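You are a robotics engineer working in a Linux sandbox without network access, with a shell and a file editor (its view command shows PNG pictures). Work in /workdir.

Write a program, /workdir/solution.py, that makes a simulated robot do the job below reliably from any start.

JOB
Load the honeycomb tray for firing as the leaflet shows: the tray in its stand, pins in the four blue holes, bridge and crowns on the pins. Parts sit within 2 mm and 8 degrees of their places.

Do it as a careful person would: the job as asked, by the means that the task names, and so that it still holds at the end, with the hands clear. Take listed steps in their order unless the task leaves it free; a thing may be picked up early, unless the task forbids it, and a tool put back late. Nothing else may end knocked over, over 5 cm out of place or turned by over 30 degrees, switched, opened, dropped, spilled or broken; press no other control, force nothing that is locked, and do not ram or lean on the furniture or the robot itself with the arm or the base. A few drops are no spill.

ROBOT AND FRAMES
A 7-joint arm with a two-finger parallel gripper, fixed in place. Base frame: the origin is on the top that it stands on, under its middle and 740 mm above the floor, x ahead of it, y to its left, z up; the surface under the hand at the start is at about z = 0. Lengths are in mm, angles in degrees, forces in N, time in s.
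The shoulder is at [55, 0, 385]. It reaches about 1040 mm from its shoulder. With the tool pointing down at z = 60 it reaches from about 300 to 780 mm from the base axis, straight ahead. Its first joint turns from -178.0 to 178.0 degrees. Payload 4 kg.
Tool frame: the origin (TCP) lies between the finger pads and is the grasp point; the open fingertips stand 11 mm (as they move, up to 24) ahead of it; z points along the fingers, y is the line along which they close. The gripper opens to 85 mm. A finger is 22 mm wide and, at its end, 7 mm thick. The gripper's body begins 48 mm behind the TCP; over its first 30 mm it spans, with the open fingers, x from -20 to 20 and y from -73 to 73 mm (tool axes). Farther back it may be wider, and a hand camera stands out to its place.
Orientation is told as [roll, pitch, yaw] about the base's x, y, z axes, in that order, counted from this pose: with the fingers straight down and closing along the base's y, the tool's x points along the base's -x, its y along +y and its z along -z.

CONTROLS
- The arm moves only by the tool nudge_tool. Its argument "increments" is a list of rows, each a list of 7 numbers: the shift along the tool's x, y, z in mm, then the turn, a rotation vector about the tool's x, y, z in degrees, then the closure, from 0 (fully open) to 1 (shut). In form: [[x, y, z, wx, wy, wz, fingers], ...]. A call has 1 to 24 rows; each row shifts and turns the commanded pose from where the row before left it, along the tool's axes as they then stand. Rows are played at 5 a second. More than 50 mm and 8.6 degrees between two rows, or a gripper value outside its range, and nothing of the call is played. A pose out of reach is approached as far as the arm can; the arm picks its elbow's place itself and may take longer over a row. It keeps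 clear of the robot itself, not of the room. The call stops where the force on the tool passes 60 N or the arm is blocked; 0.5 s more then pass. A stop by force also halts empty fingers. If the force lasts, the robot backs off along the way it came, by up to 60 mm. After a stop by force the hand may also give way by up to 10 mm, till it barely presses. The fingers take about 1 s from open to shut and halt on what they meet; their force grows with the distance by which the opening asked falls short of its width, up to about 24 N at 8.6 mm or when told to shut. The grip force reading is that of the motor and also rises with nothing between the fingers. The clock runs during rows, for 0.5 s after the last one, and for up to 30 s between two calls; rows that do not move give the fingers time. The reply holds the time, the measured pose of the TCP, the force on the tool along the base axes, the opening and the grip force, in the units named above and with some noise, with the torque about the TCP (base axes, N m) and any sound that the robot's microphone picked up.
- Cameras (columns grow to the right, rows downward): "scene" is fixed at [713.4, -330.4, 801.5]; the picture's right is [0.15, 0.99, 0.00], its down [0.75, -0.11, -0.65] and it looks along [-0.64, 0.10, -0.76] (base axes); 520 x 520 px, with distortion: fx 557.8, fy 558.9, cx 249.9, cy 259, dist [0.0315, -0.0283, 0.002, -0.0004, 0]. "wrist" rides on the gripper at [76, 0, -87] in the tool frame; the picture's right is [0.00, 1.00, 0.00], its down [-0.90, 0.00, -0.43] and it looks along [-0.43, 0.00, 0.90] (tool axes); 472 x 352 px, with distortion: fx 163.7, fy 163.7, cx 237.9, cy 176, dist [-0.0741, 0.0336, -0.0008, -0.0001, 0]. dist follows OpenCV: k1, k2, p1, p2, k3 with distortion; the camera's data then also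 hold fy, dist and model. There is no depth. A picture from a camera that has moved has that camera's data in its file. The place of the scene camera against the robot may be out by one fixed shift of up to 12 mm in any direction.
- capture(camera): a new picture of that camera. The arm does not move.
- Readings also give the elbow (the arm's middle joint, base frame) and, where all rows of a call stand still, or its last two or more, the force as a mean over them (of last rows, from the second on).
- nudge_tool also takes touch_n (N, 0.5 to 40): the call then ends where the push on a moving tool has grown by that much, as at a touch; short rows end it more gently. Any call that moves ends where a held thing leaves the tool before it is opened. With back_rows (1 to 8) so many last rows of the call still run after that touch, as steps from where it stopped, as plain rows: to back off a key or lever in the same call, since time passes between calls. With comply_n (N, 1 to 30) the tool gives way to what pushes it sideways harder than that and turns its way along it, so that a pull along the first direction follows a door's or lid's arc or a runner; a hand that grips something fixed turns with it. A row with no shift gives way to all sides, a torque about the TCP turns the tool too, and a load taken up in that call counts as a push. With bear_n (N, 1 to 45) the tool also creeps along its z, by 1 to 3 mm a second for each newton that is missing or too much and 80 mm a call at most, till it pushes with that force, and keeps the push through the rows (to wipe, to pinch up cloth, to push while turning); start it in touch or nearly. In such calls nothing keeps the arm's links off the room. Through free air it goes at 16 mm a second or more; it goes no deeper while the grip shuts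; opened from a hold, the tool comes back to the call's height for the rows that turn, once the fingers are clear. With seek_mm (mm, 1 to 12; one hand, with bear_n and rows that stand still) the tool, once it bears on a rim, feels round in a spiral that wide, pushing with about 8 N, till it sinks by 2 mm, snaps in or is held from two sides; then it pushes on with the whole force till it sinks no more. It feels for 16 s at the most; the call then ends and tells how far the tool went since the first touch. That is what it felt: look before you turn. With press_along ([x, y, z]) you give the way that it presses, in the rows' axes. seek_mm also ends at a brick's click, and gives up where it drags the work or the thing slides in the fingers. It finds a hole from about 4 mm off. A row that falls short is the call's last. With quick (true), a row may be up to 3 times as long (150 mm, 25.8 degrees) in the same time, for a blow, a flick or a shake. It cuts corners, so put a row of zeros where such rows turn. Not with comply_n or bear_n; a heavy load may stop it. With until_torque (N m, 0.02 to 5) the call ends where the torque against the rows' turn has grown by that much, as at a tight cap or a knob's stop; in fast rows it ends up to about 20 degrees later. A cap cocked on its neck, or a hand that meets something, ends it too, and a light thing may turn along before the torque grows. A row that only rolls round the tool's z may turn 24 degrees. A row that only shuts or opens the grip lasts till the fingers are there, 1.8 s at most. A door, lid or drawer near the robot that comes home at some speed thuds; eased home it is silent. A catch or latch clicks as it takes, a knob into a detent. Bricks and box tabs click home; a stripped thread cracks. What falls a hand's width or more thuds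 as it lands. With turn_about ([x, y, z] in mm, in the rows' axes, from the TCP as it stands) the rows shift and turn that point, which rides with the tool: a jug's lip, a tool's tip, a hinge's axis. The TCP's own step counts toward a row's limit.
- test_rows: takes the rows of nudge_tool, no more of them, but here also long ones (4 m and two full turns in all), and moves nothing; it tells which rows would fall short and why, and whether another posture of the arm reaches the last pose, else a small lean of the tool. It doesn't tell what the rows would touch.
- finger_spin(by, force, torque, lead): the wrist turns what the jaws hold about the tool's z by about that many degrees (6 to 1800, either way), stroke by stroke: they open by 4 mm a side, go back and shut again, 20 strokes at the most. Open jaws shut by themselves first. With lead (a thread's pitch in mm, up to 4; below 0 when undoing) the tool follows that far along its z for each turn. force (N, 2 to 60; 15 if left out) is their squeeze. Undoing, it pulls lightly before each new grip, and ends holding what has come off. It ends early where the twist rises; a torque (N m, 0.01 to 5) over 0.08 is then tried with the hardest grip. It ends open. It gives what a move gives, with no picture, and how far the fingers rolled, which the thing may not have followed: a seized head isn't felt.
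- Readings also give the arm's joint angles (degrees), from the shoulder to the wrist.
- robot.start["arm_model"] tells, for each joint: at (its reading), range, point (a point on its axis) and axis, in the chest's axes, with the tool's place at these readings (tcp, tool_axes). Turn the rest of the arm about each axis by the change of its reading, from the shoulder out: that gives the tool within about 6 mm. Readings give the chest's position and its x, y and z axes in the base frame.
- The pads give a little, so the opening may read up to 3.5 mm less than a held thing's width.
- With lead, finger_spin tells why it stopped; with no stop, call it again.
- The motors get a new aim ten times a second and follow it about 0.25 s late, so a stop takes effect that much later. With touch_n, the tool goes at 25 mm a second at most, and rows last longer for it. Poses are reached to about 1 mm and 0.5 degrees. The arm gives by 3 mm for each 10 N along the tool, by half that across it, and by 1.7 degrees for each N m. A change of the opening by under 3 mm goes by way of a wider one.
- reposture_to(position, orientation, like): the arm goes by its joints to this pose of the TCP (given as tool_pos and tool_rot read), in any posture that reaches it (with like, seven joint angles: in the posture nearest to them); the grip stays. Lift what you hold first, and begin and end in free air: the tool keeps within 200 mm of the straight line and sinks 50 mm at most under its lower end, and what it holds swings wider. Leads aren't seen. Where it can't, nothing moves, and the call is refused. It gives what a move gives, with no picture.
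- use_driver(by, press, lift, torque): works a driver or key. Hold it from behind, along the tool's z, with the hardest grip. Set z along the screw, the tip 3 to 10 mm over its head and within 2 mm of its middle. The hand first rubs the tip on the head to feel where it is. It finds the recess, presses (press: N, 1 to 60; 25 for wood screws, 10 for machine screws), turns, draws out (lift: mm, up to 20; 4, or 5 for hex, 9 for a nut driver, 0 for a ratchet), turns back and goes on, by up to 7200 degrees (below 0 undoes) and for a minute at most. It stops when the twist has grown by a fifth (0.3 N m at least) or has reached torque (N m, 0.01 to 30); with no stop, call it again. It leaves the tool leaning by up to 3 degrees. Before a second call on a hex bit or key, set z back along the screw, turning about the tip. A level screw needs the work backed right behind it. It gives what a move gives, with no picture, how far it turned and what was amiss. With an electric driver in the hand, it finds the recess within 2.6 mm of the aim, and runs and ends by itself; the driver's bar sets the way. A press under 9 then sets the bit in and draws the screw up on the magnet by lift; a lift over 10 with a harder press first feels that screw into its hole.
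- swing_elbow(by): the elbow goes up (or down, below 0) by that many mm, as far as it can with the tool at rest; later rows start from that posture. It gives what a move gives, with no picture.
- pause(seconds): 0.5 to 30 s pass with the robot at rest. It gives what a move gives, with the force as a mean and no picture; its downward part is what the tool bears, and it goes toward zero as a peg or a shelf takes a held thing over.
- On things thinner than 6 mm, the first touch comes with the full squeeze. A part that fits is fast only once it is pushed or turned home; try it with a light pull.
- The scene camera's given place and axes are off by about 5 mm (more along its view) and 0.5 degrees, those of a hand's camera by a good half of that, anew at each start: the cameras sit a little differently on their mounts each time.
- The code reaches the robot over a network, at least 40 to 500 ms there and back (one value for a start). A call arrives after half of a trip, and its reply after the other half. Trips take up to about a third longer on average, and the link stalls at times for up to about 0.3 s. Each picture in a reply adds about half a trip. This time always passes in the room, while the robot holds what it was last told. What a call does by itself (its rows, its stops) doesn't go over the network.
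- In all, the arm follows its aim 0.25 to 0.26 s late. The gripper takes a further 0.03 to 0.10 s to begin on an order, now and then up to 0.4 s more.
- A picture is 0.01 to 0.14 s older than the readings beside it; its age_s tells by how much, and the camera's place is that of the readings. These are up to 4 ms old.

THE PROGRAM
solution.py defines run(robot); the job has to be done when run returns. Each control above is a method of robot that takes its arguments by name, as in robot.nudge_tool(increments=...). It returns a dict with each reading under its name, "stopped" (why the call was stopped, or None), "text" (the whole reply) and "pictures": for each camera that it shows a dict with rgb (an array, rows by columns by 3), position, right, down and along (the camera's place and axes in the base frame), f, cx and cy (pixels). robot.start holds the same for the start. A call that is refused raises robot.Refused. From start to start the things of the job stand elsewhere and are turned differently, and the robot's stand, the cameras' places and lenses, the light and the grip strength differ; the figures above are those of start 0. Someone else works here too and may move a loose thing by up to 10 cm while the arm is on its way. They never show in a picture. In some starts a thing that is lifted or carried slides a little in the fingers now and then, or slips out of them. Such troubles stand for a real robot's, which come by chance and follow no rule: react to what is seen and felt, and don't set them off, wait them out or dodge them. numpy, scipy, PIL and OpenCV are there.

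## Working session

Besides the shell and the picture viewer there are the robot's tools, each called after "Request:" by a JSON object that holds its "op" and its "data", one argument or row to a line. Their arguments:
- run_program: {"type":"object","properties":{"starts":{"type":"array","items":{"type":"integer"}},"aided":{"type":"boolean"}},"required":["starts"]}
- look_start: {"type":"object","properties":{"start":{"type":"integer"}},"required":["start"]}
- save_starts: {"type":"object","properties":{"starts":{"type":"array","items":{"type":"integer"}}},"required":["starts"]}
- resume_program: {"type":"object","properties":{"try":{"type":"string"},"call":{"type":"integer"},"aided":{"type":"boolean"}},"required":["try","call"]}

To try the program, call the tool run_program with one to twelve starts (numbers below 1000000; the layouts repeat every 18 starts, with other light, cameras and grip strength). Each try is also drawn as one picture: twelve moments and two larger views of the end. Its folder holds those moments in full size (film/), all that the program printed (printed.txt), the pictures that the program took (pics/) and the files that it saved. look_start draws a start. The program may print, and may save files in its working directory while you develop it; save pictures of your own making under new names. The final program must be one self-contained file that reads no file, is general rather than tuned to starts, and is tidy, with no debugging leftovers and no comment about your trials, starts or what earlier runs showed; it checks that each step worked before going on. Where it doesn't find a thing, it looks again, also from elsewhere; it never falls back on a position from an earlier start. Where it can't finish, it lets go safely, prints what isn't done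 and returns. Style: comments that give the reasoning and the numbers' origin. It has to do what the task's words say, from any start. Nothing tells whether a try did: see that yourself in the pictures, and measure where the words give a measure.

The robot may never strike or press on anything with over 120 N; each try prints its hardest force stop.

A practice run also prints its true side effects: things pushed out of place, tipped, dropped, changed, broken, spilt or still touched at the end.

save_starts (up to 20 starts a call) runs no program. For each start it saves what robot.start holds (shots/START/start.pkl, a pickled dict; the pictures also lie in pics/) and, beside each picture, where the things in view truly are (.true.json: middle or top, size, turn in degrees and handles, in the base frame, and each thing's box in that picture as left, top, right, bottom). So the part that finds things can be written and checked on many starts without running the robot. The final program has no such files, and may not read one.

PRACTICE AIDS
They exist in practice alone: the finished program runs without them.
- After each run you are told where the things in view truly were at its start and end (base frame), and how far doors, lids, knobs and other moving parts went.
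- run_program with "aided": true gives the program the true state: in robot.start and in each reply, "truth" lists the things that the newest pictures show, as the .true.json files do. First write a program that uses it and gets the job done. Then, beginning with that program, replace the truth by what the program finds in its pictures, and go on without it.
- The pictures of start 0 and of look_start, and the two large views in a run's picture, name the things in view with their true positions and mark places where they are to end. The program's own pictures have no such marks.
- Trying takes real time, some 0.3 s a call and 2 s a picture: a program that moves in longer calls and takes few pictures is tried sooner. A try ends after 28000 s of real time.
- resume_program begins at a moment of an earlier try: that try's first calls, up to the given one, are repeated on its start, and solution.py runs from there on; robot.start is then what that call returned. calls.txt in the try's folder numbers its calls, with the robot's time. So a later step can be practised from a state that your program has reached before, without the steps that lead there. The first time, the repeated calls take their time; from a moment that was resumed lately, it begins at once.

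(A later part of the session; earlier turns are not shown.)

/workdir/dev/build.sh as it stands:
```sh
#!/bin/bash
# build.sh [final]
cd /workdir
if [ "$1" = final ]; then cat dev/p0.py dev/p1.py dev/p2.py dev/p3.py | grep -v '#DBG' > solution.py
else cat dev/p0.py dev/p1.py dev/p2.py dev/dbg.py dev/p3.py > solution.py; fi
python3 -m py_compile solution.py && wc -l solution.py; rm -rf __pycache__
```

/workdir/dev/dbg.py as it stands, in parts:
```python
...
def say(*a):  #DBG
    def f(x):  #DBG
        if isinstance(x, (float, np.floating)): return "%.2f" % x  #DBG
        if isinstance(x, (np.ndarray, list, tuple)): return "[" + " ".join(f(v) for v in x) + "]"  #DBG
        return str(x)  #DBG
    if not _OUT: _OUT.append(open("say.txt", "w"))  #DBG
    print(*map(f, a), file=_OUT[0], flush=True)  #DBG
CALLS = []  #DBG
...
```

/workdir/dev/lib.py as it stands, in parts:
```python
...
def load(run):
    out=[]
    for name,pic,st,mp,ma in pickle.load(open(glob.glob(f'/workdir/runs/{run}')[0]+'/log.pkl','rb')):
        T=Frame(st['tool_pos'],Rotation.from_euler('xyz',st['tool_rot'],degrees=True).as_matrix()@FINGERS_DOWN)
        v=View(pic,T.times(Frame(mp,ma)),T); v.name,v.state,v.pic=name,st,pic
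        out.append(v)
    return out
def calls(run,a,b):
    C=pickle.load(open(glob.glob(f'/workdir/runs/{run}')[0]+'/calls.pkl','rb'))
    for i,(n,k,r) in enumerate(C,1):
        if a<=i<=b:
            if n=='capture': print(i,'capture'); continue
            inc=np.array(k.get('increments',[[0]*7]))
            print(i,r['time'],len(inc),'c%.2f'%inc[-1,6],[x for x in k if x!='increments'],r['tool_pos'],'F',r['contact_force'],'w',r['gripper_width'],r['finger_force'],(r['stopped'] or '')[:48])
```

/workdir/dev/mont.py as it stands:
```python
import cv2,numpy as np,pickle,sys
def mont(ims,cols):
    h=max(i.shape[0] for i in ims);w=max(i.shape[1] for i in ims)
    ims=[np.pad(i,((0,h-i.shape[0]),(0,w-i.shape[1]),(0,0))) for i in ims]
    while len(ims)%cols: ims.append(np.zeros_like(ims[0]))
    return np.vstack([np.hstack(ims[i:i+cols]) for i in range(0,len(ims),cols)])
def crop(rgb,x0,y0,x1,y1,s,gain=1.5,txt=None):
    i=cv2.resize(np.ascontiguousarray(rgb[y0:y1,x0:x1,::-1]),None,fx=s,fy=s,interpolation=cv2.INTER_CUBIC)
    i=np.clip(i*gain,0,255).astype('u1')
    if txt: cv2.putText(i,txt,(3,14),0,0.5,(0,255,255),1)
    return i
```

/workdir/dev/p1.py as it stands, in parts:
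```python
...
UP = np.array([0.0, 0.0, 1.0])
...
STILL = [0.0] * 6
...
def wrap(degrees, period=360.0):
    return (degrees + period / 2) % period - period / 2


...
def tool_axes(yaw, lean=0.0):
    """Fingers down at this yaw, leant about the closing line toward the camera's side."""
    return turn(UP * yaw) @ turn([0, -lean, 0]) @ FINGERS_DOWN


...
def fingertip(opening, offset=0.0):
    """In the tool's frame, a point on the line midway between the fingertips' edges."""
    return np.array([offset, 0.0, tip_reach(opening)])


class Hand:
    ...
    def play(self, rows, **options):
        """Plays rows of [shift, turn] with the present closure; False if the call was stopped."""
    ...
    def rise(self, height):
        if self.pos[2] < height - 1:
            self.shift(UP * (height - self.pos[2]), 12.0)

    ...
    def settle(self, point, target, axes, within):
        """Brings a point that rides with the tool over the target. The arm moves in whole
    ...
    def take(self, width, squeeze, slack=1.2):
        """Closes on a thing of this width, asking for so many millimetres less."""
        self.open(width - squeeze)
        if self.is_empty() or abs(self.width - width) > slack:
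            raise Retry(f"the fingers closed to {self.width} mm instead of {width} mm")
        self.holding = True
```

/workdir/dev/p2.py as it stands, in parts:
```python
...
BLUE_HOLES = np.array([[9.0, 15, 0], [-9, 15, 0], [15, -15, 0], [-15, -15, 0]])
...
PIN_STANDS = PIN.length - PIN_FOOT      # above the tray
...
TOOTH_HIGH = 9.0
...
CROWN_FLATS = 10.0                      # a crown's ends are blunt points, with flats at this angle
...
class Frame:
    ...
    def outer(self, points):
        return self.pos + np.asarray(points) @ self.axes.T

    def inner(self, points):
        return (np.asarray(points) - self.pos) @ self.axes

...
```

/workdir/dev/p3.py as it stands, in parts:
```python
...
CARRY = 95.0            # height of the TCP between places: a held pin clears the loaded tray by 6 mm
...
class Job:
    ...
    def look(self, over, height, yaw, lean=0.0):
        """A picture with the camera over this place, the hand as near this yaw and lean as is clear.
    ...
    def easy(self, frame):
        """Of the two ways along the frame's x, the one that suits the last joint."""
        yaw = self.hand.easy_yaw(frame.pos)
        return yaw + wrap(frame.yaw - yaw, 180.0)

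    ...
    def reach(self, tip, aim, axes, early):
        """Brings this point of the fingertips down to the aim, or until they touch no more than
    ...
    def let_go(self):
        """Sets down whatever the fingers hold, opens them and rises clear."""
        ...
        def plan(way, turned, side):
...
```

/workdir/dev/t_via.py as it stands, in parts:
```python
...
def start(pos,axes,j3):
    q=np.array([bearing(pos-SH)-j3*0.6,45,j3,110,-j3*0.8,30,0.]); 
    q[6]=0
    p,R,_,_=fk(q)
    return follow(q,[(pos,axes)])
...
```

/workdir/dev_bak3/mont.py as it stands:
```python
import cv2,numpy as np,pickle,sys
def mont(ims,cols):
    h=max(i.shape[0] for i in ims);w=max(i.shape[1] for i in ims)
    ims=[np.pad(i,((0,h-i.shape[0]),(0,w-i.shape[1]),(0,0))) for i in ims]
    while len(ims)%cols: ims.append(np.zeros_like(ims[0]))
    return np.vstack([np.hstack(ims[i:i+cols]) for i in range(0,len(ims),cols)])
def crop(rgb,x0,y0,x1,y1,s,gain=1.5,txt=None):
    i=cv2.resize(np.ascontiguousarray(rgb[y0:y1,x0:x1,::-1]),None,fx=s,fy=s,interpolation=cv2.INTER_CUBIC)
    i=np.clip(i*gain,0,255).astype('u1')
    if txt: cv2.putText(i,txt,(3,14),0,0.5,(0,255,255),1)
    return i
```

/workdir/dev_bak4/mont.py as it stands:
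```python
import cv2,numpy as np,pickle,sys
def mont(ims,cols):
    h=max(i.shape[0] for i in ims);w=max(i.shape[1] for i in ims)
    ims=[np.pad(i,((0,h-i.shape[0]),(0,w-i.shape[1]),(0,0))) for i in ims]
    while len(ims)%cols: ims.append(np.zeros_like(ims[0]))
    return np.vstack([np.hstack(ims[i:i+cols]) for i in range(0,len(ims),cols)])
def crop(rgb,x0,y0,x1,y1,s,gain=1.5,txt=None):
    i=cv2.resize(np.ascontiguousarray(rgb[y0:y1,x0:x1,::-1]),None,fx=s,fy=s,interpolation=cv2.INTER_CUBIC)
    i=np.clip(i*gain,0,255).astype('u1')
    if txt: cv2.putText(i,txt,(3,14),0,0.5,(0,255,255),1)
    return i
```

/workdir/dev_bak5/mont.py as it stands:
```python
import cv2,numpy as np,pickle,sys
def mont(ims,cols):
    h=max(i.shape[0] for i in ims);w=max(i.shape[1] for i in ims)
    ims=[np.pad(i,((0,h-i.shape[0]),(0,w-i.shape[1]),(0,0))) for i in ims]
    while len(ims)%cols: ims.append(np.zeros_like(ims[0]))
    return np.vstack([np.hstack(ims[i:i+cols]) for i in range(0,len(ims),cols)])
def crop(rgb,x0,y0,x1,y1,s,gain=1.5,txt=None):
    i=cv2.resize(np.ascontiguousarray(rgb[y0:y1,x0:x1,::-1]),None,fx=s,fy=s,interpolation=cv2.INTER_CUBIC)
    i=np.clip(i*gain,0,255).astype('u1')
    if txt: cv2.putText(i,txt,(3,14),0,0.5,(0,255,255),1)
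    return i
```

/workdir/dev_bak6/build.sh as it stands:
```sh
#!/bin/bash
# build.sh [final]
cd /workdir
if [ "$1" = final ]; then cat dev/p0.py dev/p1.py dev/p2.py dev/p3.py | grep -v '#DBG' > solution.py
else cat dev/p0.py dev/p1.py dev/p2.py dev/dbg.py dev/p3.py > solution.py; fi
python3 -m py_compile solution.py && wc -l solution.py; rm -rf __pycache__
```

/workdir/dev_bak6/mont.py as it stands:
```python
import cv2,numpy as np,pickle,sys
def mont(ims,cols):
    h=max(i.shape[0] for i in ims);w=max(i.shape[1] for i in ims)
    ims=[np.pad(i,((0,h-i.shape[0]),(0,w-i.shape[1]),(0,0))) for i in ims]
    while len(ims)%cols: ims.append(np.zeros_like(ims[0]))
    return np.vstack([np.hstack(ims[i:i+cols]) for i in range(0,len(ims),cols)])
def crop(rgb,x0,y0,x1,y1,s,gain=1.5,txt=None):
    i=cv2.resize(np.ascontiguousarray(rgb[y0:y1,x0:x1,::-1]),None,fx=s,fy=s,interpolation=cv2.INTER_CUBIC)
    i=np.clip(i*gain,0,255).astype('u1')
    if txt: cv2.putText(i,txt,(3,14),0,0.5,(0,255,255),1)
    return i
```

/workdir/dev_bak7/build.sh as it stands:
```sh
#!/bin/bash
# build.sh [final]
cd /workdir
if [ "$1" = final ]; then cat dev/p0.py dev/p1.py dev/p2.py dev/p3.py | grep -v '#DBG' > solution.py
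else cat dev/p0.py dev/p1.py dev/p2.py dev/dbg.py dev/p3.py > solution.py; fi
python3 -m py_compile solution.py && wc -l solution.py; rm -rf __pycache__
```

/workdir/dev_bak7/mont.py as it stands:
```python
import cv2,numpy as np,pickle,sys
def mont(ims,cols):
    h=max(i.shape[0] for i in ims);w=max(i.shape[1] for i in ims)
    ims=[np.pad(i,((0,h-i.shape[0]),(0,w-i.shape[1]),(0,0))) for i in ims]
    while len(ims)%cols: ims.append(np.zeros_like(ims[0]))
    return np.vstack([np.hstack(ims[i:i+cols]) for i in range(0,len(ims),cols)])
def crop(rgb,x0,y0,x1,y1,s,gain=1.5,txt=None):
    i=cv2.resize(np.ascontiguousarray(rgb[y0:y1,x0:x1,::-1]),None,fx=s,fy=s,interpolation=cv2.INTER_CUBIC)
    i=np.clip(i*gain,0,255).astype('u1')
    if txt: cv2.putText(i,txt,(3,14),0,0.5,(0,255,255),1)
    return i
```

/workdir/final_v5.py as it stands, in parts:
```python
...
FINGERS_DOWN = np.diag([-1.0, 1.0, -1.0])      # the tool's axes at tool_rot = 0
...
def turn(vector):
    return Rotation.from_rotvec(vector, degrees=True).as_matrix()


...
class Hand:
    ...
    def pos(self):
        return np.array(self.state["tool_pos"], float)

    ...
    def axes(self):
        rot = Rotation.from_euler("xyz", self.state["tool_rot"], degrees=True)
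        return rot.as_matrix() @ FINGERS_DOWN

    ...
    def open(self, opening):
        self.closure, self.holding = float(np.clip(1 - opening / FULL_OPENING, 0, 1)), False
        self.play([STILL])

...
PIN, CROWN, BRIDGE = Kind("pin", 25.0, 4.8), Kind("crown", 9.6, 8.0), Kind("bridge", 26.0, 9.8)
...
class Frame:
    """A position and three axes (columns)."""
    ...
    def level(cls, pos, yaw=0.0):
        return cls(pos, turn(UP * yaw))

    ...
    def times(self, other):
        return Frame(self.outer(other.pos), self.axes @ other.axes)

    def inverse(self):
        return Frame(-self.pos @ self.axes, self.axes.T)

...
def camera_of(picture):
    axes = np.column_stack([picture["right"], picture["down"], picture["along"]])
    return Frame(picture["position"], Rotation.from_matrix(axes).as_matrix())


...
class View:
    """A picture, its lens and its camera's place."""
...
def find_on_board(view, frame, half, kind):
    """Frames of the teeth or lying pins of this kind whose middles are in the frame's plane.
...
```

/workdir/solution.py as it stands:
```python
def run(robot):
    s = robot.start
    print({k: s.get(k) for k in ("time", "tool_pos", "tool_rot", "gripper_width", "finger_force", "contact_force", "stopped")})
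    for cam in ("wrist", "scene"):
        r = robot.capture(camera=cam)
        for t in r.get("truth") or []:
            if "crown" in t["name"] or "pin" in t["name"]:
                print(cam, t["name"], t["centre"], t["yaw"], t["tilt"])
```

```bash
cd /workdir && cp final_v5.py /tmp/sol.py && python3 - <<'E'
import pickle,numpy as np,sys,json,cv2
sys.path.insert(0,'/tmp')
from sol import *
C=pickle.load(open('runs/057_start189/calls.pkl','rb'))
for i,(n,k,r) in enumerate(C):
    if 160<=i<186 and 'time' in r: print(i+1,n,len(k.get('increments',[])),r['time'],r['tool_pos'],r['tool_rot'],r['gripper_width'],r['contact_force'],np.round(r['joint angles']))
nom=Frame([76.1,-0.6,-87.5],np.eye(3))
L=pickle.load(open('runs/057_start189/log.pkl','rb'))
name,pic,st,*rest=L[2]
tool=Frame(st['tool_pos'],Rotation.from_euler('xyz',st['tool_rot'],degrees=True).as_matrix()@FINGERS_DOWN)
nom=tool.inverse().times(camera_of(pic)); print(nom.pos)
cal=Frame([75.86,-0.17,-83.96],nom.axes@turn([-0.07,0.37,0]))
for f in ('201','222'):
    p=json.load(open(f'runs/056_start189/pics/{f}_wrist.json')); p['rgb']=cv2.imread(f'runs/056_start189/pics/{f}_wrist.png')[...,::-1]
    cam=camera_of(p).times(nom.inverse()).times(cal)
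    v=View(p,cam)
    print(f,cam.pos,[(q.pos.round(2),round(q.yaw)) for q in find_on_board(v,Frame.level([*cam.pos[:2],18.5]),26.,CROWN)])
E
```

```text
161 nudge_tool 1 286.6 [137.1, -333.7, 94.7] [0.1, -7.3, 134.9] 20.1 [-0.7, -0.2, 0.3] [-72.  41.   2. 120.   5.  25.  24.]
162 nudge_tool 4 288.2 [78.6, -283.8, 111.7] [0.1, -0.1, 150.4] 20.1 [-0.3, -0.3, 0.7] [-89.  35.  -4. 137.  15.   9.  42.]
164 nudge_tool 5 291.1 [-17.1, -263.3, 100.1] [0.0, 0.1, 165.1] 20.1 [-0.7, -0.3, -0.3] [-110.   37.   -5.  139.   31.    5.   61.]
166 nudge_tool 1 292.9 [-16.9, -263.5, 100.3] [0.0, 0.0, 165.1] 17.8 [-0.8, -0.2, 0.1] [-110.   37.   -4.  139.   31.    5.   61.]
167 nudge_tool 7 295.0 [57.2, -283.9, 94.9] [-0.1, -0.1, 125.3] 17.8 [-0.3, 0.5, -0.2] [-92.  38.  -1. 137.   4.   5.  32.]
168 nudge_tool 7 297.1 [57.7, -283.9, 60.5] [-0.2, -0.1, 125.3] 17.8 [-0.3, 0.5, -0.3] [-91.  45.   0. 137.   5.  -2.  32.]
169 nudge_tool 2 298.2 [56.7, -282.5, 60.7] [-0.2, 0.0, 125.3] 17.8 [0.1, 0.6, 0.8] [-91.  45.   0. 138.   5.  -2.  32.]
170 nudge_tool 14 301.7 [56.8, -282.8, 34.4] [-0.2, -0.1, 125.3] 17.8 [-0.1, -0.4, 0.2] [-91.  50.   1. 137.   5.  -7.  32.]
171 nudge_tool 1 303.6 [56.9, -282.7, 34.5] [-0.2, -0.1, 125.3] 9.5 [0.1, 0.8, -0.1] [-91.  50.   1. 137.   5.  -7.  32.]
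172 nudge_tool 4 305.1 [56.7, -282.7, 46.1] [-0.2, 0.0, 125.3] 9.5 [0.4, 0.8, -0.6] [-91.  48.   0. 137.   5.  -5.  32.]
173 nudge_tool 5 306.8 [56.6, -283.4, 95.5] [-0.1, 0.0, 125.3] 9.5 [0.1, 0.0, 0.4] [-92.  38.  -1. 137.   5.   5.  31.]
174 nudge_tool 4 308.3 [145.1, -298.4, 95.3] [-0.1, -0.1, 125.3] 9.5 [-0.6, 0.3, 0.2] [-74.  38.   0. 132.  -2.   9.  22.]
175 nudge_tool 2 309.4 [144.8, -299.6, 94.9] [0.1, 0.3, 125.3] 9.5 [-1.0, 1.1, 0.4] [-74.  38.   0. 133.  -2.   9.  21.]
176 nudge_tool 7 311.6 [144.8, -299.7, 74.6] [0.1, 0.3, 125.3] 9.5 [-0.1, 0.1, -1.2] [-74.  42.   0. 133.  -2.   5.  21.]
177 nudge_tool 14 314.9 [144.8, -300.4, 66.5] [0.1, 0.3, 125.3] 9.5 [0.0, -0.1, 1.1] [-74.  44.   0. 133.  -2.   3.  21.]
178 nudge_tool 1 316.0 [144.8, -300.3, 66.5] [0.1, 0.3, 125.3] 16.4 [-0.3, -0.4, 0.1] [-74.  44.   0. 133.  -2.   3.  21.]
179 nudge_tool 3 317.4 [145.0, -300.0, 94.1] [0.2, 0.4, 125.3] 16.4 [-0.2, 0.2, -0.3] [-74.  38.   0. 133.  -2.   8.  21.]
180 nudge_tool 1 318.8 [144.9, -299.7, 94.1] [0.1, 0.3, 125.3] 19.7 [-0.8, -0.1, 0.0] [-74.  38.   0. 133.  -2.   8.  21.]
181 nudge_tool 5 320.6 [78.5, -284.8, 110.4] [0.2, -0.1, 150.4] 19.7 [-0.4, -1.0, -0.2] [-89.  35.  -4. 137.  15.   9.  41.]
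183 nudge_tool 6 323.6 [-48.3, -255.0, 101.2] [0.1, 0.3, -180.0] 19.7 [-0.4, -0.8, 0.5] [-120.   37.   -8.  138.   41.    7.   73.]
185 nudge_tool 1 325.4 [-48.3, -255.1, 100.4] [0.1, 0.2, 180.0] 17.7 [-0.7, 0.3, -0.3] [-119.   37.   -8.  138.   41.    7.   72.]
186 nudge_tool 9 327.9 [30.1, -254.7, 96.8] [-0.2, -2.3, 125.4] 17.7 [-0.5, -0.1, 1.0] [-94.  37.   1. 141.   7.   4.  34.]
[ 76.22860853   0.12324217 -87.70184749]
201 [  57.4069412  -280.90754644  184.66056387] [(array([  57.66, -282.78,   18.5 ]), 52)]
222 [  28.01200586 -254.0038335   185.06034336] [(array([  29.08, -254.64,   18.5 ]), 53)]
```

Request:
{"op": "resume_program", "data": {
  "try": "056_start189",
  "call": 168,
  "aided": true
}}

```text
start 189: the program ran to its end; ended at 293 s after 2 calls; force stops 0; side effects: none; picture: runs/063_start189/film.png
truly, at the start (base frame, mm): honeycomb tray middle [263.0, -420.0, 13.0], turned -51.0 degrees; firing pin middle [226.0, -452.0, 20.0], turned -45.0 degrees; firing pin middle [204.0, -430.0, 20.0], turned -45.0 degrees; firing pin middle [181.0, -407.0, 20.0], turned -45.0 degrees; firing pin middle [249.0, -475.0, 20.0], turned -45.0 degrees; unglazed crown middle [57.0, -283.0, 19.0], turned 135.0 degrees; unglazed crown middle [29.0, -254.0, 19.0], turned 135.0 degrees; porcelain bridge middle [85.0, -226.0, 19.0], turned 135.0 degrees; steel tray stand middle [145.0, -322.0, 16.0], turned 135.0 degrees; firing board middle [145.0, -322.0, 10.0], turned 135.0 degrees
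truly, at the end (base frame, mm): honeycomb tray middle [145.0, -321.0, 29.0], turned 135.0 degrees; firing pin middle [145.0, -300.0, 40.0], turned -45.0 degrees; firing pin middle [166.0, -321.0, 40.0], turned -45.0 degrees; unglazed crown middle [57.0, -283.0, 19.0], turned 135.0 degrees; unglazed crown middle [29.0, -254.0, 19.0], turned 135.0 degrees; porcelain bridge middle [135.0, -332.0, 51.0], turned 136.0 degrees; steel tray stand middle [145.0, -322.0, 16.0], turned 135.0 degrees; firing board middle [145.0, -322.0, 10.0], turned 135.0 degrees; leaflet middle [-87.0, -471.0, 133.0], turned 145.0 degrees
{'time': 292.0, 'tool_pos': [-16.7, -257.5, 106.7], 'tool_rot': [0.3, 0.5, 163.7], 'gripper_width': 19.9, 'finger_force': 0.1, 'contact_force': [0.0, 0.1, 0.7], 'stopped': None}
wrist firing pin [145.0, -300.0, 40.0] -45.0 0
wrist firing pin [128.0, -325.0, 40.0] -44.0 0
wrist firing pin [141.0, -338.0, 40.0] -44.0 0
wrist firing pin [166.0, -321.0, 40.0] -45.0 0
wrist unglazed crown [57.0, -283.0, 19.0] 135.0 0
wrist unglazed crown [29.0, -254.0, 19.0] 135.0 0
scene firing pin [145.0, -300.0, 40.0] -45.0 0
scene firing pin [166.0, -321.0, 40.0] -45.0 0
scene unglazed crown [57.0, -283.0, 19.0] 135.0 0
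scene unglazed crown [29.0, -254.0, 19.0] 135.0 0
```

```bash
cd /workdir && ls runs/063_start189/pics; for f in runs/063_start189/pics/*wrist.json; do echo $f; cut -c1-160 $f; echo; done; cut -c1-160 runs/056_start189/pics/201_wrist.json
```

```text
202_wrist.json
202_wrist.png
203_scene.json
203_scene.png
runs/063_start189/pics/202_wrist.json
{"position": [56.2, -278.9, 194.9], "right": [-0.281, -0.9598, 0.004], "down": [-0.8698, 0.2564, 0.4216], "along": [-0.4056, 0.1149, -0.9068], "f": 163.7, "cx":

{"position": [57.7, -281.3, 188.4], "right": [-0.2656, -0.9641, -0.0028], "down": [-0.8689, 0.2382, 0.4339], "along": [-0.4176, 0.1177, -0.901], "f": 163.7, "cx
```

```bash
cd /workdir && cp final_v5.py solution.py && cat > dev/t_cyaw.py <<'E'
import pickle,glob,sys,numpy as np
def w(a): return (a+90)%180-90
rows=[]
for d in sorted(glob.glob('runs/*/calls.pkl')):
    if not any(d.split('/')[1].startswith(p) for p in sys.argv[1:]) and sys.argv[1:]: continue
    try: C=pickle.load(open(d,'rb'))
    except Exception as e: continue
    if not any(r.get('truth') for _,_,r in C): continue
    seq=None
    for i,(n,k,r) in enumerate(C):
        if 'tool_pos' not in r: continue
        cr=[t for t in r.get('truth') or [] if 'crown' in t['name'] and np.linalg.norm((np.array(t['centre'])-r['tool_pos'])[:2])<6 and r['tool_pos'][2]-t['centre'][2]<30]
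        if seq is None:
            if cr and 8.8<r['gripper_width']<10.2 and cr[0]['centre'][2]<21 and cr[0]['centre'][2]>17 and abs(w(r['tool_rot'][2]-125))<4:
                seq=[(w(cr[0]['yaw']-135),round(w(r['tool_rot'][2]-125),1))]
        else:
            if cr: seq.append((w(cr[0]['yaw']-135),r['gripper_width']>12))
            if r['gripper_width']>12:
                print(d.split('/')[1],seq[0],[int(s[0]) for s in seq[1:]]); seq=None
E
python3 dev/t_cyaw.py | awk '{print substr($0,1,110)}' | tail -70
```

```text
027_start83 (0.0, 0.1) [0, 0, 0, 0, 0, 0, 0]
027_start84 (-1.0, 0.2) [-1, -1, -1, -1, -1, -1]
027_start84 (-2.0, 0.0) [-2, -2, -2, -2, -3, -3, -3, -3, -3]
036_start115 (-1.0, -0.5) [-1, -1, 0, 0, 0, 0]
036_start115 (0.0, -0.4) [0, 0, 0, 0, 0, 0, 0, 0, -1]
043_start140 (0.0, -0.2) [0, 0, 0, 0, -1, -1, -1]
043_start140 (-1.0, -0.2) [-1, -1, -1, -1, -2, -2, -2, -2, -2, -2]
043_start142 (-2.0, -0.9) [-2, -2, -2, -2, -2, -2, -2]
043_start142 (-1.0, -1.0) [-1, -1, -1, -1, -1, -1, -1]
043_start144 (-1.0, -0.7) [-1, -1, -1, -1, -1, -1, -2, -1, -1, -1, -1]
043_start144 (-1.0, -0.6) [-1, -1, -1, -1, -1, -2, -2]
043_start147 (0.0, 0.2) [0, 0, -1, -1, -1, -1, -1]
043_start147 (-2.0, -1.9) [-2, -2, -2, -2, -2, -2, -2]
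044_start137 (0.0, 0.2) [0, 0]
044_start137 (0.0, 0.1) [0, 0, 0, 0, 0, 0, 0]
044_start148 (0.0, -0.4) [0, 0]
044_start148 (0.0, -0.1) [0, 0, 0, 0, 0, -1, 0, 0, 0]
044_start149 (0.0, 0.3) [0, 0, 0, 0, 0, 0, 0, 0, 0, 0]
044_start149 (0.0, 0.1) [0, 0]
050_start171 (0.0, 0.3) [0, 0, 0, 0, 0, 0, 0, 0]
050_start171 (0.0, 0.3) [0, 0, 0, 0, -1, -1, -1]
051_start40 (-1.0, 0.1) [-1, -1, -1, -1, -1, -1, -1, -1, -1]
051_start40 (0.0, 0.0) [0, 0, 0, 0, 0, 0, 0, 0]
051_start41 (0.0, 0.2) [0, 0]
051_start41 (0.0, 0.4) [0, 0]
051_start42 (0.0, 0.2) [0, 0, 0, 0, 0, 0]
051_start42 (0.0, 0.2) [0, 0, -1, -1, -1, -1, -1]
051_start43 (0.0, -0.1) [0, 0, 0, 0, 0, 0, 0]
051_start43 (0.0, 0.0) [0, 0, 0, 0, 0, 0]
051_start44 (0.0, 0.4) [0, 0]
051_start44 (0.0, 0.1) [0, 0]
051_start45 (0.0, 0.0) [0, 0]
051_start45 (0.0, 0.0) [0, 0, -1, -2, -2, -2, -2]
051_start46 (0.0, -0.2) [0, -1]
051_start46 (0.0, 0.2) [0, 0, -1, -1, -1, -1]
051_start47 (0.0, -0.2) [0, 0, 0, 0, 0, 0, 0, 0, 0, 0]
054_start171 (0.0, -0.3) [0, 0, 0, 0, 0, 0, 0, 0, 0, 1, 0, 0, 0, 0, 0]
054_start171 (0.0, -0.5) [0, 0, 0, 0, 0, 0, 0, 0, 0, 0, 0, 0, 0]
054_start181 (5.0, -0.3) [5, 5, 5, 5, 5, 5, 5, 5, 5, 5, 3, 2, 2, 2, 2, 2, 2, 1]
054_start181 (0.0, 0.1) [0, 0, 0, 0, 0, 0, 0, 0, 0, 0, 0, 0, -1]
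054_start184 (0.0, -0.4) [0, 0, 0, 0, 0, 0, 0, 0, 0, 0, 0, 0, 0, 0, 0, 0, -1, -1, -1, -2]
054_start184 (0.0, -0.1) [0, 0, -1, -19, -19, -18, -18, -18, -18, -18, -18, -17]
054_start50 (0.0, 0.3) [0, 0, 0, 0, 0, 0, -1, -1]
054_start50 (0.0, 0.2) [0, 0, 0, 0, 0, 0, 0, 0, 0, 0, 0, 0, 1, 0, -1, -1, -1, -1, -24, -23, -23, -13]
054_start51 (-1.0, 0.5) [-1, -1, -1, -1, -1, -1, -1, -1, -1, -1, -1, -2, -3]
054_start51 (1.0, 0.3) [1, 1, 1, 0, 0, 0, 0]
054_start52 (-1.0, 0.2) [-1, -1, 0, -1, -1, -1, -1, -1, -1, 0, -1, -1, -1, 0]
054_start52 (0.0, 0.2) [0, 0, 0, 0, 0, 0, 0, 0, 0, 0, 0, 0, 0]
054_start53 (0.0, 0.0) [0, 0, 0, 0, 0, 0, 0, 0, -1]
054_start53 (0.0, 0.0) [-1, -1, -1, -1, -1, -1, -1, -1, -1]
054_start54 (0.0, -0.4) [0, 0, 0, 0, 0, 0, 0, -1]
054_start54 (0.0, -0.2) [0, 0, 0, 0, 0, 0, 0, 0, -1, 0, 0, 0, 0, 0, 0, 0, 0, -3]
055_start171 (0.0, 0.0) [0, 0, 0, 0, 0, 0, 0]
055_start171 (-1.0, -0.3) [-1, -1, -1, -1, -1, -1, -1, -1]
055_start181 (0.0, 0.0) [0, 0, 0, 0, 0, 0, 0, 0, 0, 0, 0, 0, 0, 0, 0, 0, 0, 0, 0, 0, -1, -1, -1, -1, -1, -1, -
055_start181 (0.0, 0.1) [0, 0, 0, 0, 0, 0, 0, 0, 0, 0, 0, 0, 0, 0, 0, 0, 0, 0, -1, -1]
055_start184 (0.0, -0.3) [0, 0, 0, 0, 0, 0, 0]
055_start184 (0.0, -0.2) [0, 0, 0, 0, 0, 0, 0, 0, 0, 0, 0, 0, 0, 0, 0, 0, 0, -1, -1, -1, -1, -1, -1, -1, -2]
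055_start50 (0.0, 0.4) [0, 0, 0, 0, -1, -1, -1, 0, 0, 0, 0, 0, 0, -1]
055_start50 (-1.0, 0.4) [-1, -1, -1, -1, -1, -1, -1, -1, -1, -1, -1, -1, -1, -1, -1, -1, -1, -1, -1, -1, -1, -
055_start51 (1.0, 0.1) [1, 1, 1, 1, 1, 1, 1, 1, 1, 1, 1, 1, 1, 1, 1, 1, 1, 1, 1, 1, 1, 1, 1, 1, 1, 1, 1, 1, 1,
055_start51 (-1.0, 0.2) [-1, -1, -1, -1, -1, -1, -1, -1, -1, -1, -1, -1, -1, -1, -1, -1]
055_start52 (-1.0, 0.4) [-1, -1, -1, -1, -1, -1, -1, -1, -1, -1, -1]
055_start52 (0.0, 0.0) [0, 0, 0, 0, 0, 0, 0, 0, 0, 0, 0, 0, 0, 0, 0]
055_start53 (-1.0, 0.1) [-1, -1, -1, -1, -1, -1, -1, -1, -1, -1, -1, -1, -1]
055_start53 (0.0, 0.2) [0, 0, 0, 0, 0, 0, 0, -1, -1, -1, -1, -1, -1, -1, -1, -1, -1, -1, -1, -1, -1, -1, -1, -
055_start54 (0.0, 0.0) [0, 0, 0, 0, -1, -1, -1, -1, -1, -1, -1, -1, -1, -1, -2, -2, -2, -2, -2, -2, -2, -2, -2
055_start54 (0.0, -0.2) [0, 0, 0, 0, 0, 0, 0]
057_start189 (0.0, 0.3) [0, 0, 0, 0, 0, 0, 0]
057_start189 (0.0, 0.5) [0, 0, -1, -1, -1, -1, -1]
```

```bash
cd /workdir && python3 dev/t_cyaw.py > /tmp/cy.txt; wc -l /tmp/cy.txt; python3 - <<'E'
import re,collections
c=collections.Counter()
for l in open('/tmp/cy.txt'):
    name=l.split()[0]; first=float(re.search(r'\((-?[\d.]+)',l).group(1)); seq=eval(l[l.index('['):])
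    if not seq: continue
    c[seq[-1]]+=1
    if abs(seq[-1])>=3 or abs(first)>=3: print(l.strip()[:150])
print(sorted(c.items()))
E
python3 - <<'E'
import pickle,numpy as np
for d in ('054_start181','054_start184'):
    C=pickle.load(open(f'/workdir/runs/{d}/calls.pkl','rb'))
    print(d)
    for i,(n,k,r) in enumerate(C):
        if 'tool_pos' not in r: continue
        cr=[t for t in r.get('truth') or [] if 'crown' in t['name'] and np.linalg.norm((np.array(t['centre'])-r['tool_pos'])[:2])<6 and r['tool_pos'][2]-t['centre'][2]<30 and t['centre'][2]<21]
        if cr: print(' ',i,r['tool_pos'],r['tool_rot'],r['gripper_width'],r['finger_force'],r['contact_force'],cr[0]['centre'],cr[0]['yaw'],cr[0]['tilt'])
E
```

```text
133 /tmp/cy.txt
022_start48 (0.0, -3.1) [0, 0, -3, -3, -3, -3, -3, -3, -3, -3, -3]
022_start50 (-1.0, -3.0) [-1, -1, -1, -1, -1, -1, -1, -1, -1, -1, -4]
022_start51 (-7.0, -2.7) [-7, -7, -7, -7, -7, -7, -7, -7, -7]
024_start60 (0.0, 0.1) [0, 0, -2, -2, -2, -3, -3, -3]
025_start62 (4.0, 0.1) [4, 4, 4, 4, 4, 4, 3]
025_start64 (0.0, 0.0) [0, 0, -2, -2, -2, -2, -4, -4, -6, -5]
027_start82 (-4.0, -0.5) [-4, -4, -4, -4, -4, -4]
027_start84 (-2.0, 0.0) [-2, -2, -2, -2, -3, -3, -3, -3, -3]
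054_start181 (5.0, -0.3) [5, 5, 5, 5, 5, 5, 5, 5, 5, 5, 3, 2, 2, 2, 2, 2, 2, 1]
054_start184 (0.0, -0.1) [0, 0, -1, -19, -19, -18, -18, -18, -18, -18, -18, -17]
054_start50 (0.0, 0.2) [0, 0, 0, 0, 0, 0, 0, 0, 0, 0, 0, 0, 1, 0, -1, -1, -1, -1, -24, -23, -23, -13]
054_start51 (-1.0, 0.5) [-1, -1, -1, -1, -1, -1, -1, -1, -1, -1, -1, -2, -3]
054_start54 (0.0, -0.2) [0, 0, 0, 0, 0, 0, 0, 0, -1, 0, 0, 0, 0, 0, 0, 0, 0, -3]
[(-17, 1), (-13, 1), (-7, 1), (-5, 1), (-4, 2), (-3, 5), (-2, 11), (-1, 53), (0, 55), (1, 2), (3, 1)]
054_start181
  171 [56.5, -282.8, 34.4] [0.0, 0.0, 125.2] 17.5 0.0 [0.0, -0.4, -0.4] [57.0, -283.0, 19.0] 135.0 0
  172 [56.6, -282.9, 34.1] [0.0, 0.1, 124.7] 9.6 19.8 [0.4, 0.5, 1.0] [57.0, -283.0, 19.0] 140.0 0
  200 [29.3, -255.5, 35.7] [0.0, -2.3, 125.1] 17.1 0.0 [-1.0, -0.6, 0.0] [29.0, -254.0, 19.0] 135.0 0
  201 [29.1, -256.0, 36.0] [0.0, -2.3, 125.1] 9.7 23.0 [-0.2, 0.5, -0.6] [28.0, -255.0, 19.0] 135.0 0
054_start184
  209 [56.3, -283.1, 36.1] [0.4, 0.0, 124.6] 18.0 0.0 [-0.3, 0.2, -0.3] [57.0, -283.0, 19.0] 135.0 0
  210 [56.6, -282.9, 36.3] [0.4, 0.0, 124.6] 9.7 25.1 [0.2, 0.1, 2.1] [57.0, -283.0, 19.0] 135.0 0
  228 [266.6, -393.4, 30.4] [0.3, 0.0, 124.5] 9.0 25.3 [-0.1, 0.3, 0.2] [267.0, -393.0, 13.0] 134.0 4
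  229 [266.8, -393.0, 31.4] [0.3, 0.0, 124.6] 9.0 24.6 [-0.6, -0.2, -0.7] [267.0, -393.0, 14.0] 134.0 4
  230 [266.8, -393.0, 31.3] [0.3, 0.0, 124.6] 16.4 0.1 [-0.2, 0.3, -0.3] [266.0, -392.0, 11.0] 133.0 0
  231 [266.8, -393.0, 31.3] [0.3, 0.0, 124.6] 24.4 0.0 [0.4, -0.5, 0.3] [266.0, -392.0, 11.0] 133.0 0
  260 [265.5, -391.5, 30.4] [0.2, 0.4, 31.5] 15.6 0.1 [-0.9, 0.8, 0.9] [266.0, -392.0, 10.0] 133.0 0
  261 [265.4, -391.6, 31.3] [0.2, 0.4, 31.5] 15.6 0.0 [-0.1, -0.3, -0.3] [266.0, -392.0, 11.0] 133.0 0
  262 [265.4, -391.6, 31.2] [0.2, 0.4, 31.5] 8.0 17.8 [0.1, -0.5, 0.6] [266.0, -391.0, 11.0] 130.0 2
  279 [28.9, -255.0, 33.8] [0.4, -2.1, 124.9] 17.7 0.2 [0.0, -0.7, 1.1] [29.0, -254.0, 19.0] 135.0 0
  280 [28.9, -255.0, 33.9] [0.4, -2.1, 124.9] 9.3 21.3 [-0.3, -1.0, 0.9] [29.0, -254.0, 19.0] 135.0 0
```

```bash
cd /workdir && sed -n 118,124p dev/p3.py | cut -c1-400; cat dev/t_cr.py; ls runs/*/log.pkl | wc -l; du -sh runs; df -h /workdir | tail -1; nproc
```

```text
        picture = self.robot.capture(camera=camera)["pictures"][camera]
        if camera == "scene":
            return View(picture)
        LOG.append((sys._getframe(2 if sys._getframe(1).f_code.co_name == "look" else 1).f_code.co_name, picture, dict(self.hand.state, call=len(CALLS), truth=CALLS[-1][2].get("truth")), self.mount.pos, self.mount.axes))  #DBG
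        return View(picture, self.tool.times(self.mount), self.tool)

    def look(self, over, height, yaw, lean=0.0):
exec(open('/workdir/dev/lib.py').read())
for run in sorted(glob.glob('/workdir/runs/'+sys.argv[1])):
    C=pickle.load(open(run+'/calls.pkl','rb')); seq=[]; last=None; lf=[]
    for i,(n,k,r) in enumerate(C,1):
        if n=='capture': continue
        for t in r.get('truth') or []:
            if 'crown' in t['name'] and np.linalg.norm((np.array(t['centre'])-r['tool_pos'])[:2])<8 and r['tool_pos'][2]-t['centre'][2]<20:
                s=(round(t['centre'][2]/10),round(t['yaw']-r['tool_rot'][2]))
                if s!=last: seq.append('%d:z%d/%d/t%d/w%.1f'%(i,round(t['centre'][2]),s[1],t['tilt'],r['gripper_width']))
                last=s
            if 'leaflet' in t['name'] and (not lf or np.abs(np.subtract(lf[-1][1],t['centre'])).max()>1): lf.append((i,t['centre']))
    print(run[-11:],*seq,lf[1:])
160
8.7G	runs
/dev/vda        252G   11G   72G  13% /
2
```

```bash
cd /workdir && cat > dev/t_groove_data.py <<'E'
import pickle,glob,sys,numpy as np
sys.path.insert(0,'/tmp')
from sol import *
out=[]
for f in sorted(glob.glob('runs/*/log.pkl')):
    if int(f.split('/')[1][:3])<22: continue
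    try: L=pickle.load(open(f,'rb'))
    except Exception: continue
    for e in L:
        if len(e)<5: continue
        name,pic,st,mp,ma=e
        tool=Frame(st['tool_pos'],Rotation.from_euler('xyz',st['tool_rot'],degrees=True).as_matrix()@FINGERS_DOWN)
        cam=tool.times(Frame(mp,ma))
        for t in pic.get('truth') or st.get('truth') or []:
            if 'crown' in t['name'] and t['tilt']<8 and np.linalg.norm((cam.pos-t['centre'])[:2])<(30 if t['centre'][2]>45 else 8):
                v=View(pic,cam); top=np.array(t['centre'])+UP*3
                out.append(dict(run=f.split('/')[1],name=name,top=top,yaw=t['yaw'],tilt=t['tilt'],cam=cam.pos,camyaw=st['tool_rot'][2],plan=v.plan(Frame.level(top,135),10.,0.25).astype(np.float16)))
print(len(out)); pickle.dump(out,open('/tmp/groove.pkl','wb'))
E
python3 dev/t_groove_data.py && python3 - <<'E'
import pickle,sys,numpy as np,collections
sys.path.insert(0,'/workdir/dev')
from mont import *
D=pickle.load(open('/tmp/groove.pkl','rb'))
print(collections.Counter((round(d['top'][2]),d['name']) for d in D))
rs=np.random.RandomState(0)
ims=[]
for sel in ([d for d in D if 20<d['top'][2]<24],[d for d in D if d['top'][2]>50],[d for d in D if d['top'][2]>50]):
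    for i in rs.choice(len(sel),8,replace=False):
        d=sel[i]; p=d['plan'].astype(np.float32); p=p/np.percentile(p,98)*255
        ims.append(crop(p[::-1],0,0,80,80,2.4,1.0,f"{d['run'][4:]} {d['yaw']:.0f}"))
cv2.imwrite('/workdir/pics/groove.png',mont(ims,8))
E
```

```text
394
Counter({(54, 'look_at_strip'): 223, (22, 'fetch'): 133, (14, 'recover'): 25, (54, 'inspect'): 13})
```

View /workdir/pics/groove.png

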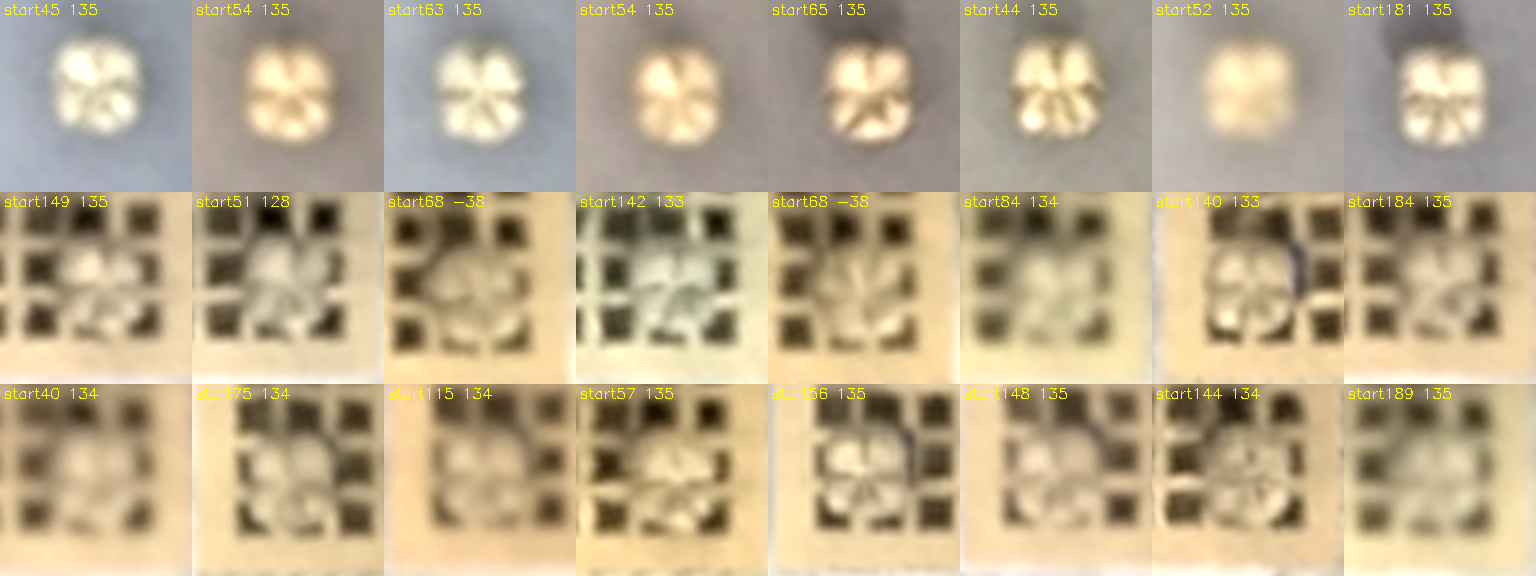

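```bash
cd /workdir && mkdir -p dev_bak8 && cp dev/p?.py dev/dbg.py dev_bak8/ && cat > dev/x_twist.py <<'E'


# ---- practice harness: twists the crowns on their pins and takes close pictures
_run = Job.run
def _twist_run(self):
    _run(self)
    hand, rs = self.hand, np.random.RandomState(int(abs(self.robot.start["tool_pos"][0]) * 10))
    def truth(top):
        ts = [t for t in CALLS[-1][2].get("truth") or [] if "crown" in t["name"] and np.linalg.norm((top - t["centre"])[:2]) < 6]
        return ts[0] if ts else None
    def near(top): return self.look(top, 145.0, self.board.yaw)
    def nearer(top): return self.look(top, 130.0, self.board.yaw)
    def side(top): return self.look(top, 145.0, self.board.yaw - 60)
    for rep in range(4):
        for hole in BLUE_HOLES[2:]:
            top = self.tray.outer(hole + UP * (PIN_STANDS + 3))
            hand.rise(CARRY); hand.open(20.0)
            near(top); side(top); nearer(top)
            t = truth(top)
            if not t: continue
            if rep == 3: continue
            now = self.easy(self.tray) + wrap(t["yaw"] - self.tray.yaw, 180)
            want = self.easy(self.tray) + rs.uniform(-14, 14)
            rim = top - UP * TOOTH_HIGH
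            try:
                hand.open(CROWN.length + 8)
                self.reach(fingertip(CROWN.length), rim - UP * 3, tool_axes(now - CROWN_FLATS), 2.5)
                hand.take(CROWN.length, 6)
                y1 = truth(top)["yaw"]
                hand.settle(self.tool.inner(rim), rim, tool_axes(want - CROWN_FLATS), 0.45) if abs(want - now) < 8 else hand.play([[0, 0, 0, 0, 0, -(want - now) / 4]] * 4 + [STILL], comply_n=30)
                y2 = truth(top)["yaw"]
                hand.open(hand.width + 7)
                say("TWIST", now, want, y1, y2, truth(top)["yaw"], truth(top)["centre"], truth(top)["tilt"])
            except Retry as e:
                say("TWISTFAIL", e); self.let_go()
Job.run = _twist_run
E
bash dev/build.sh && cat dev/x_twist.py >> solution.py
```

```text
1596 solution.py
```

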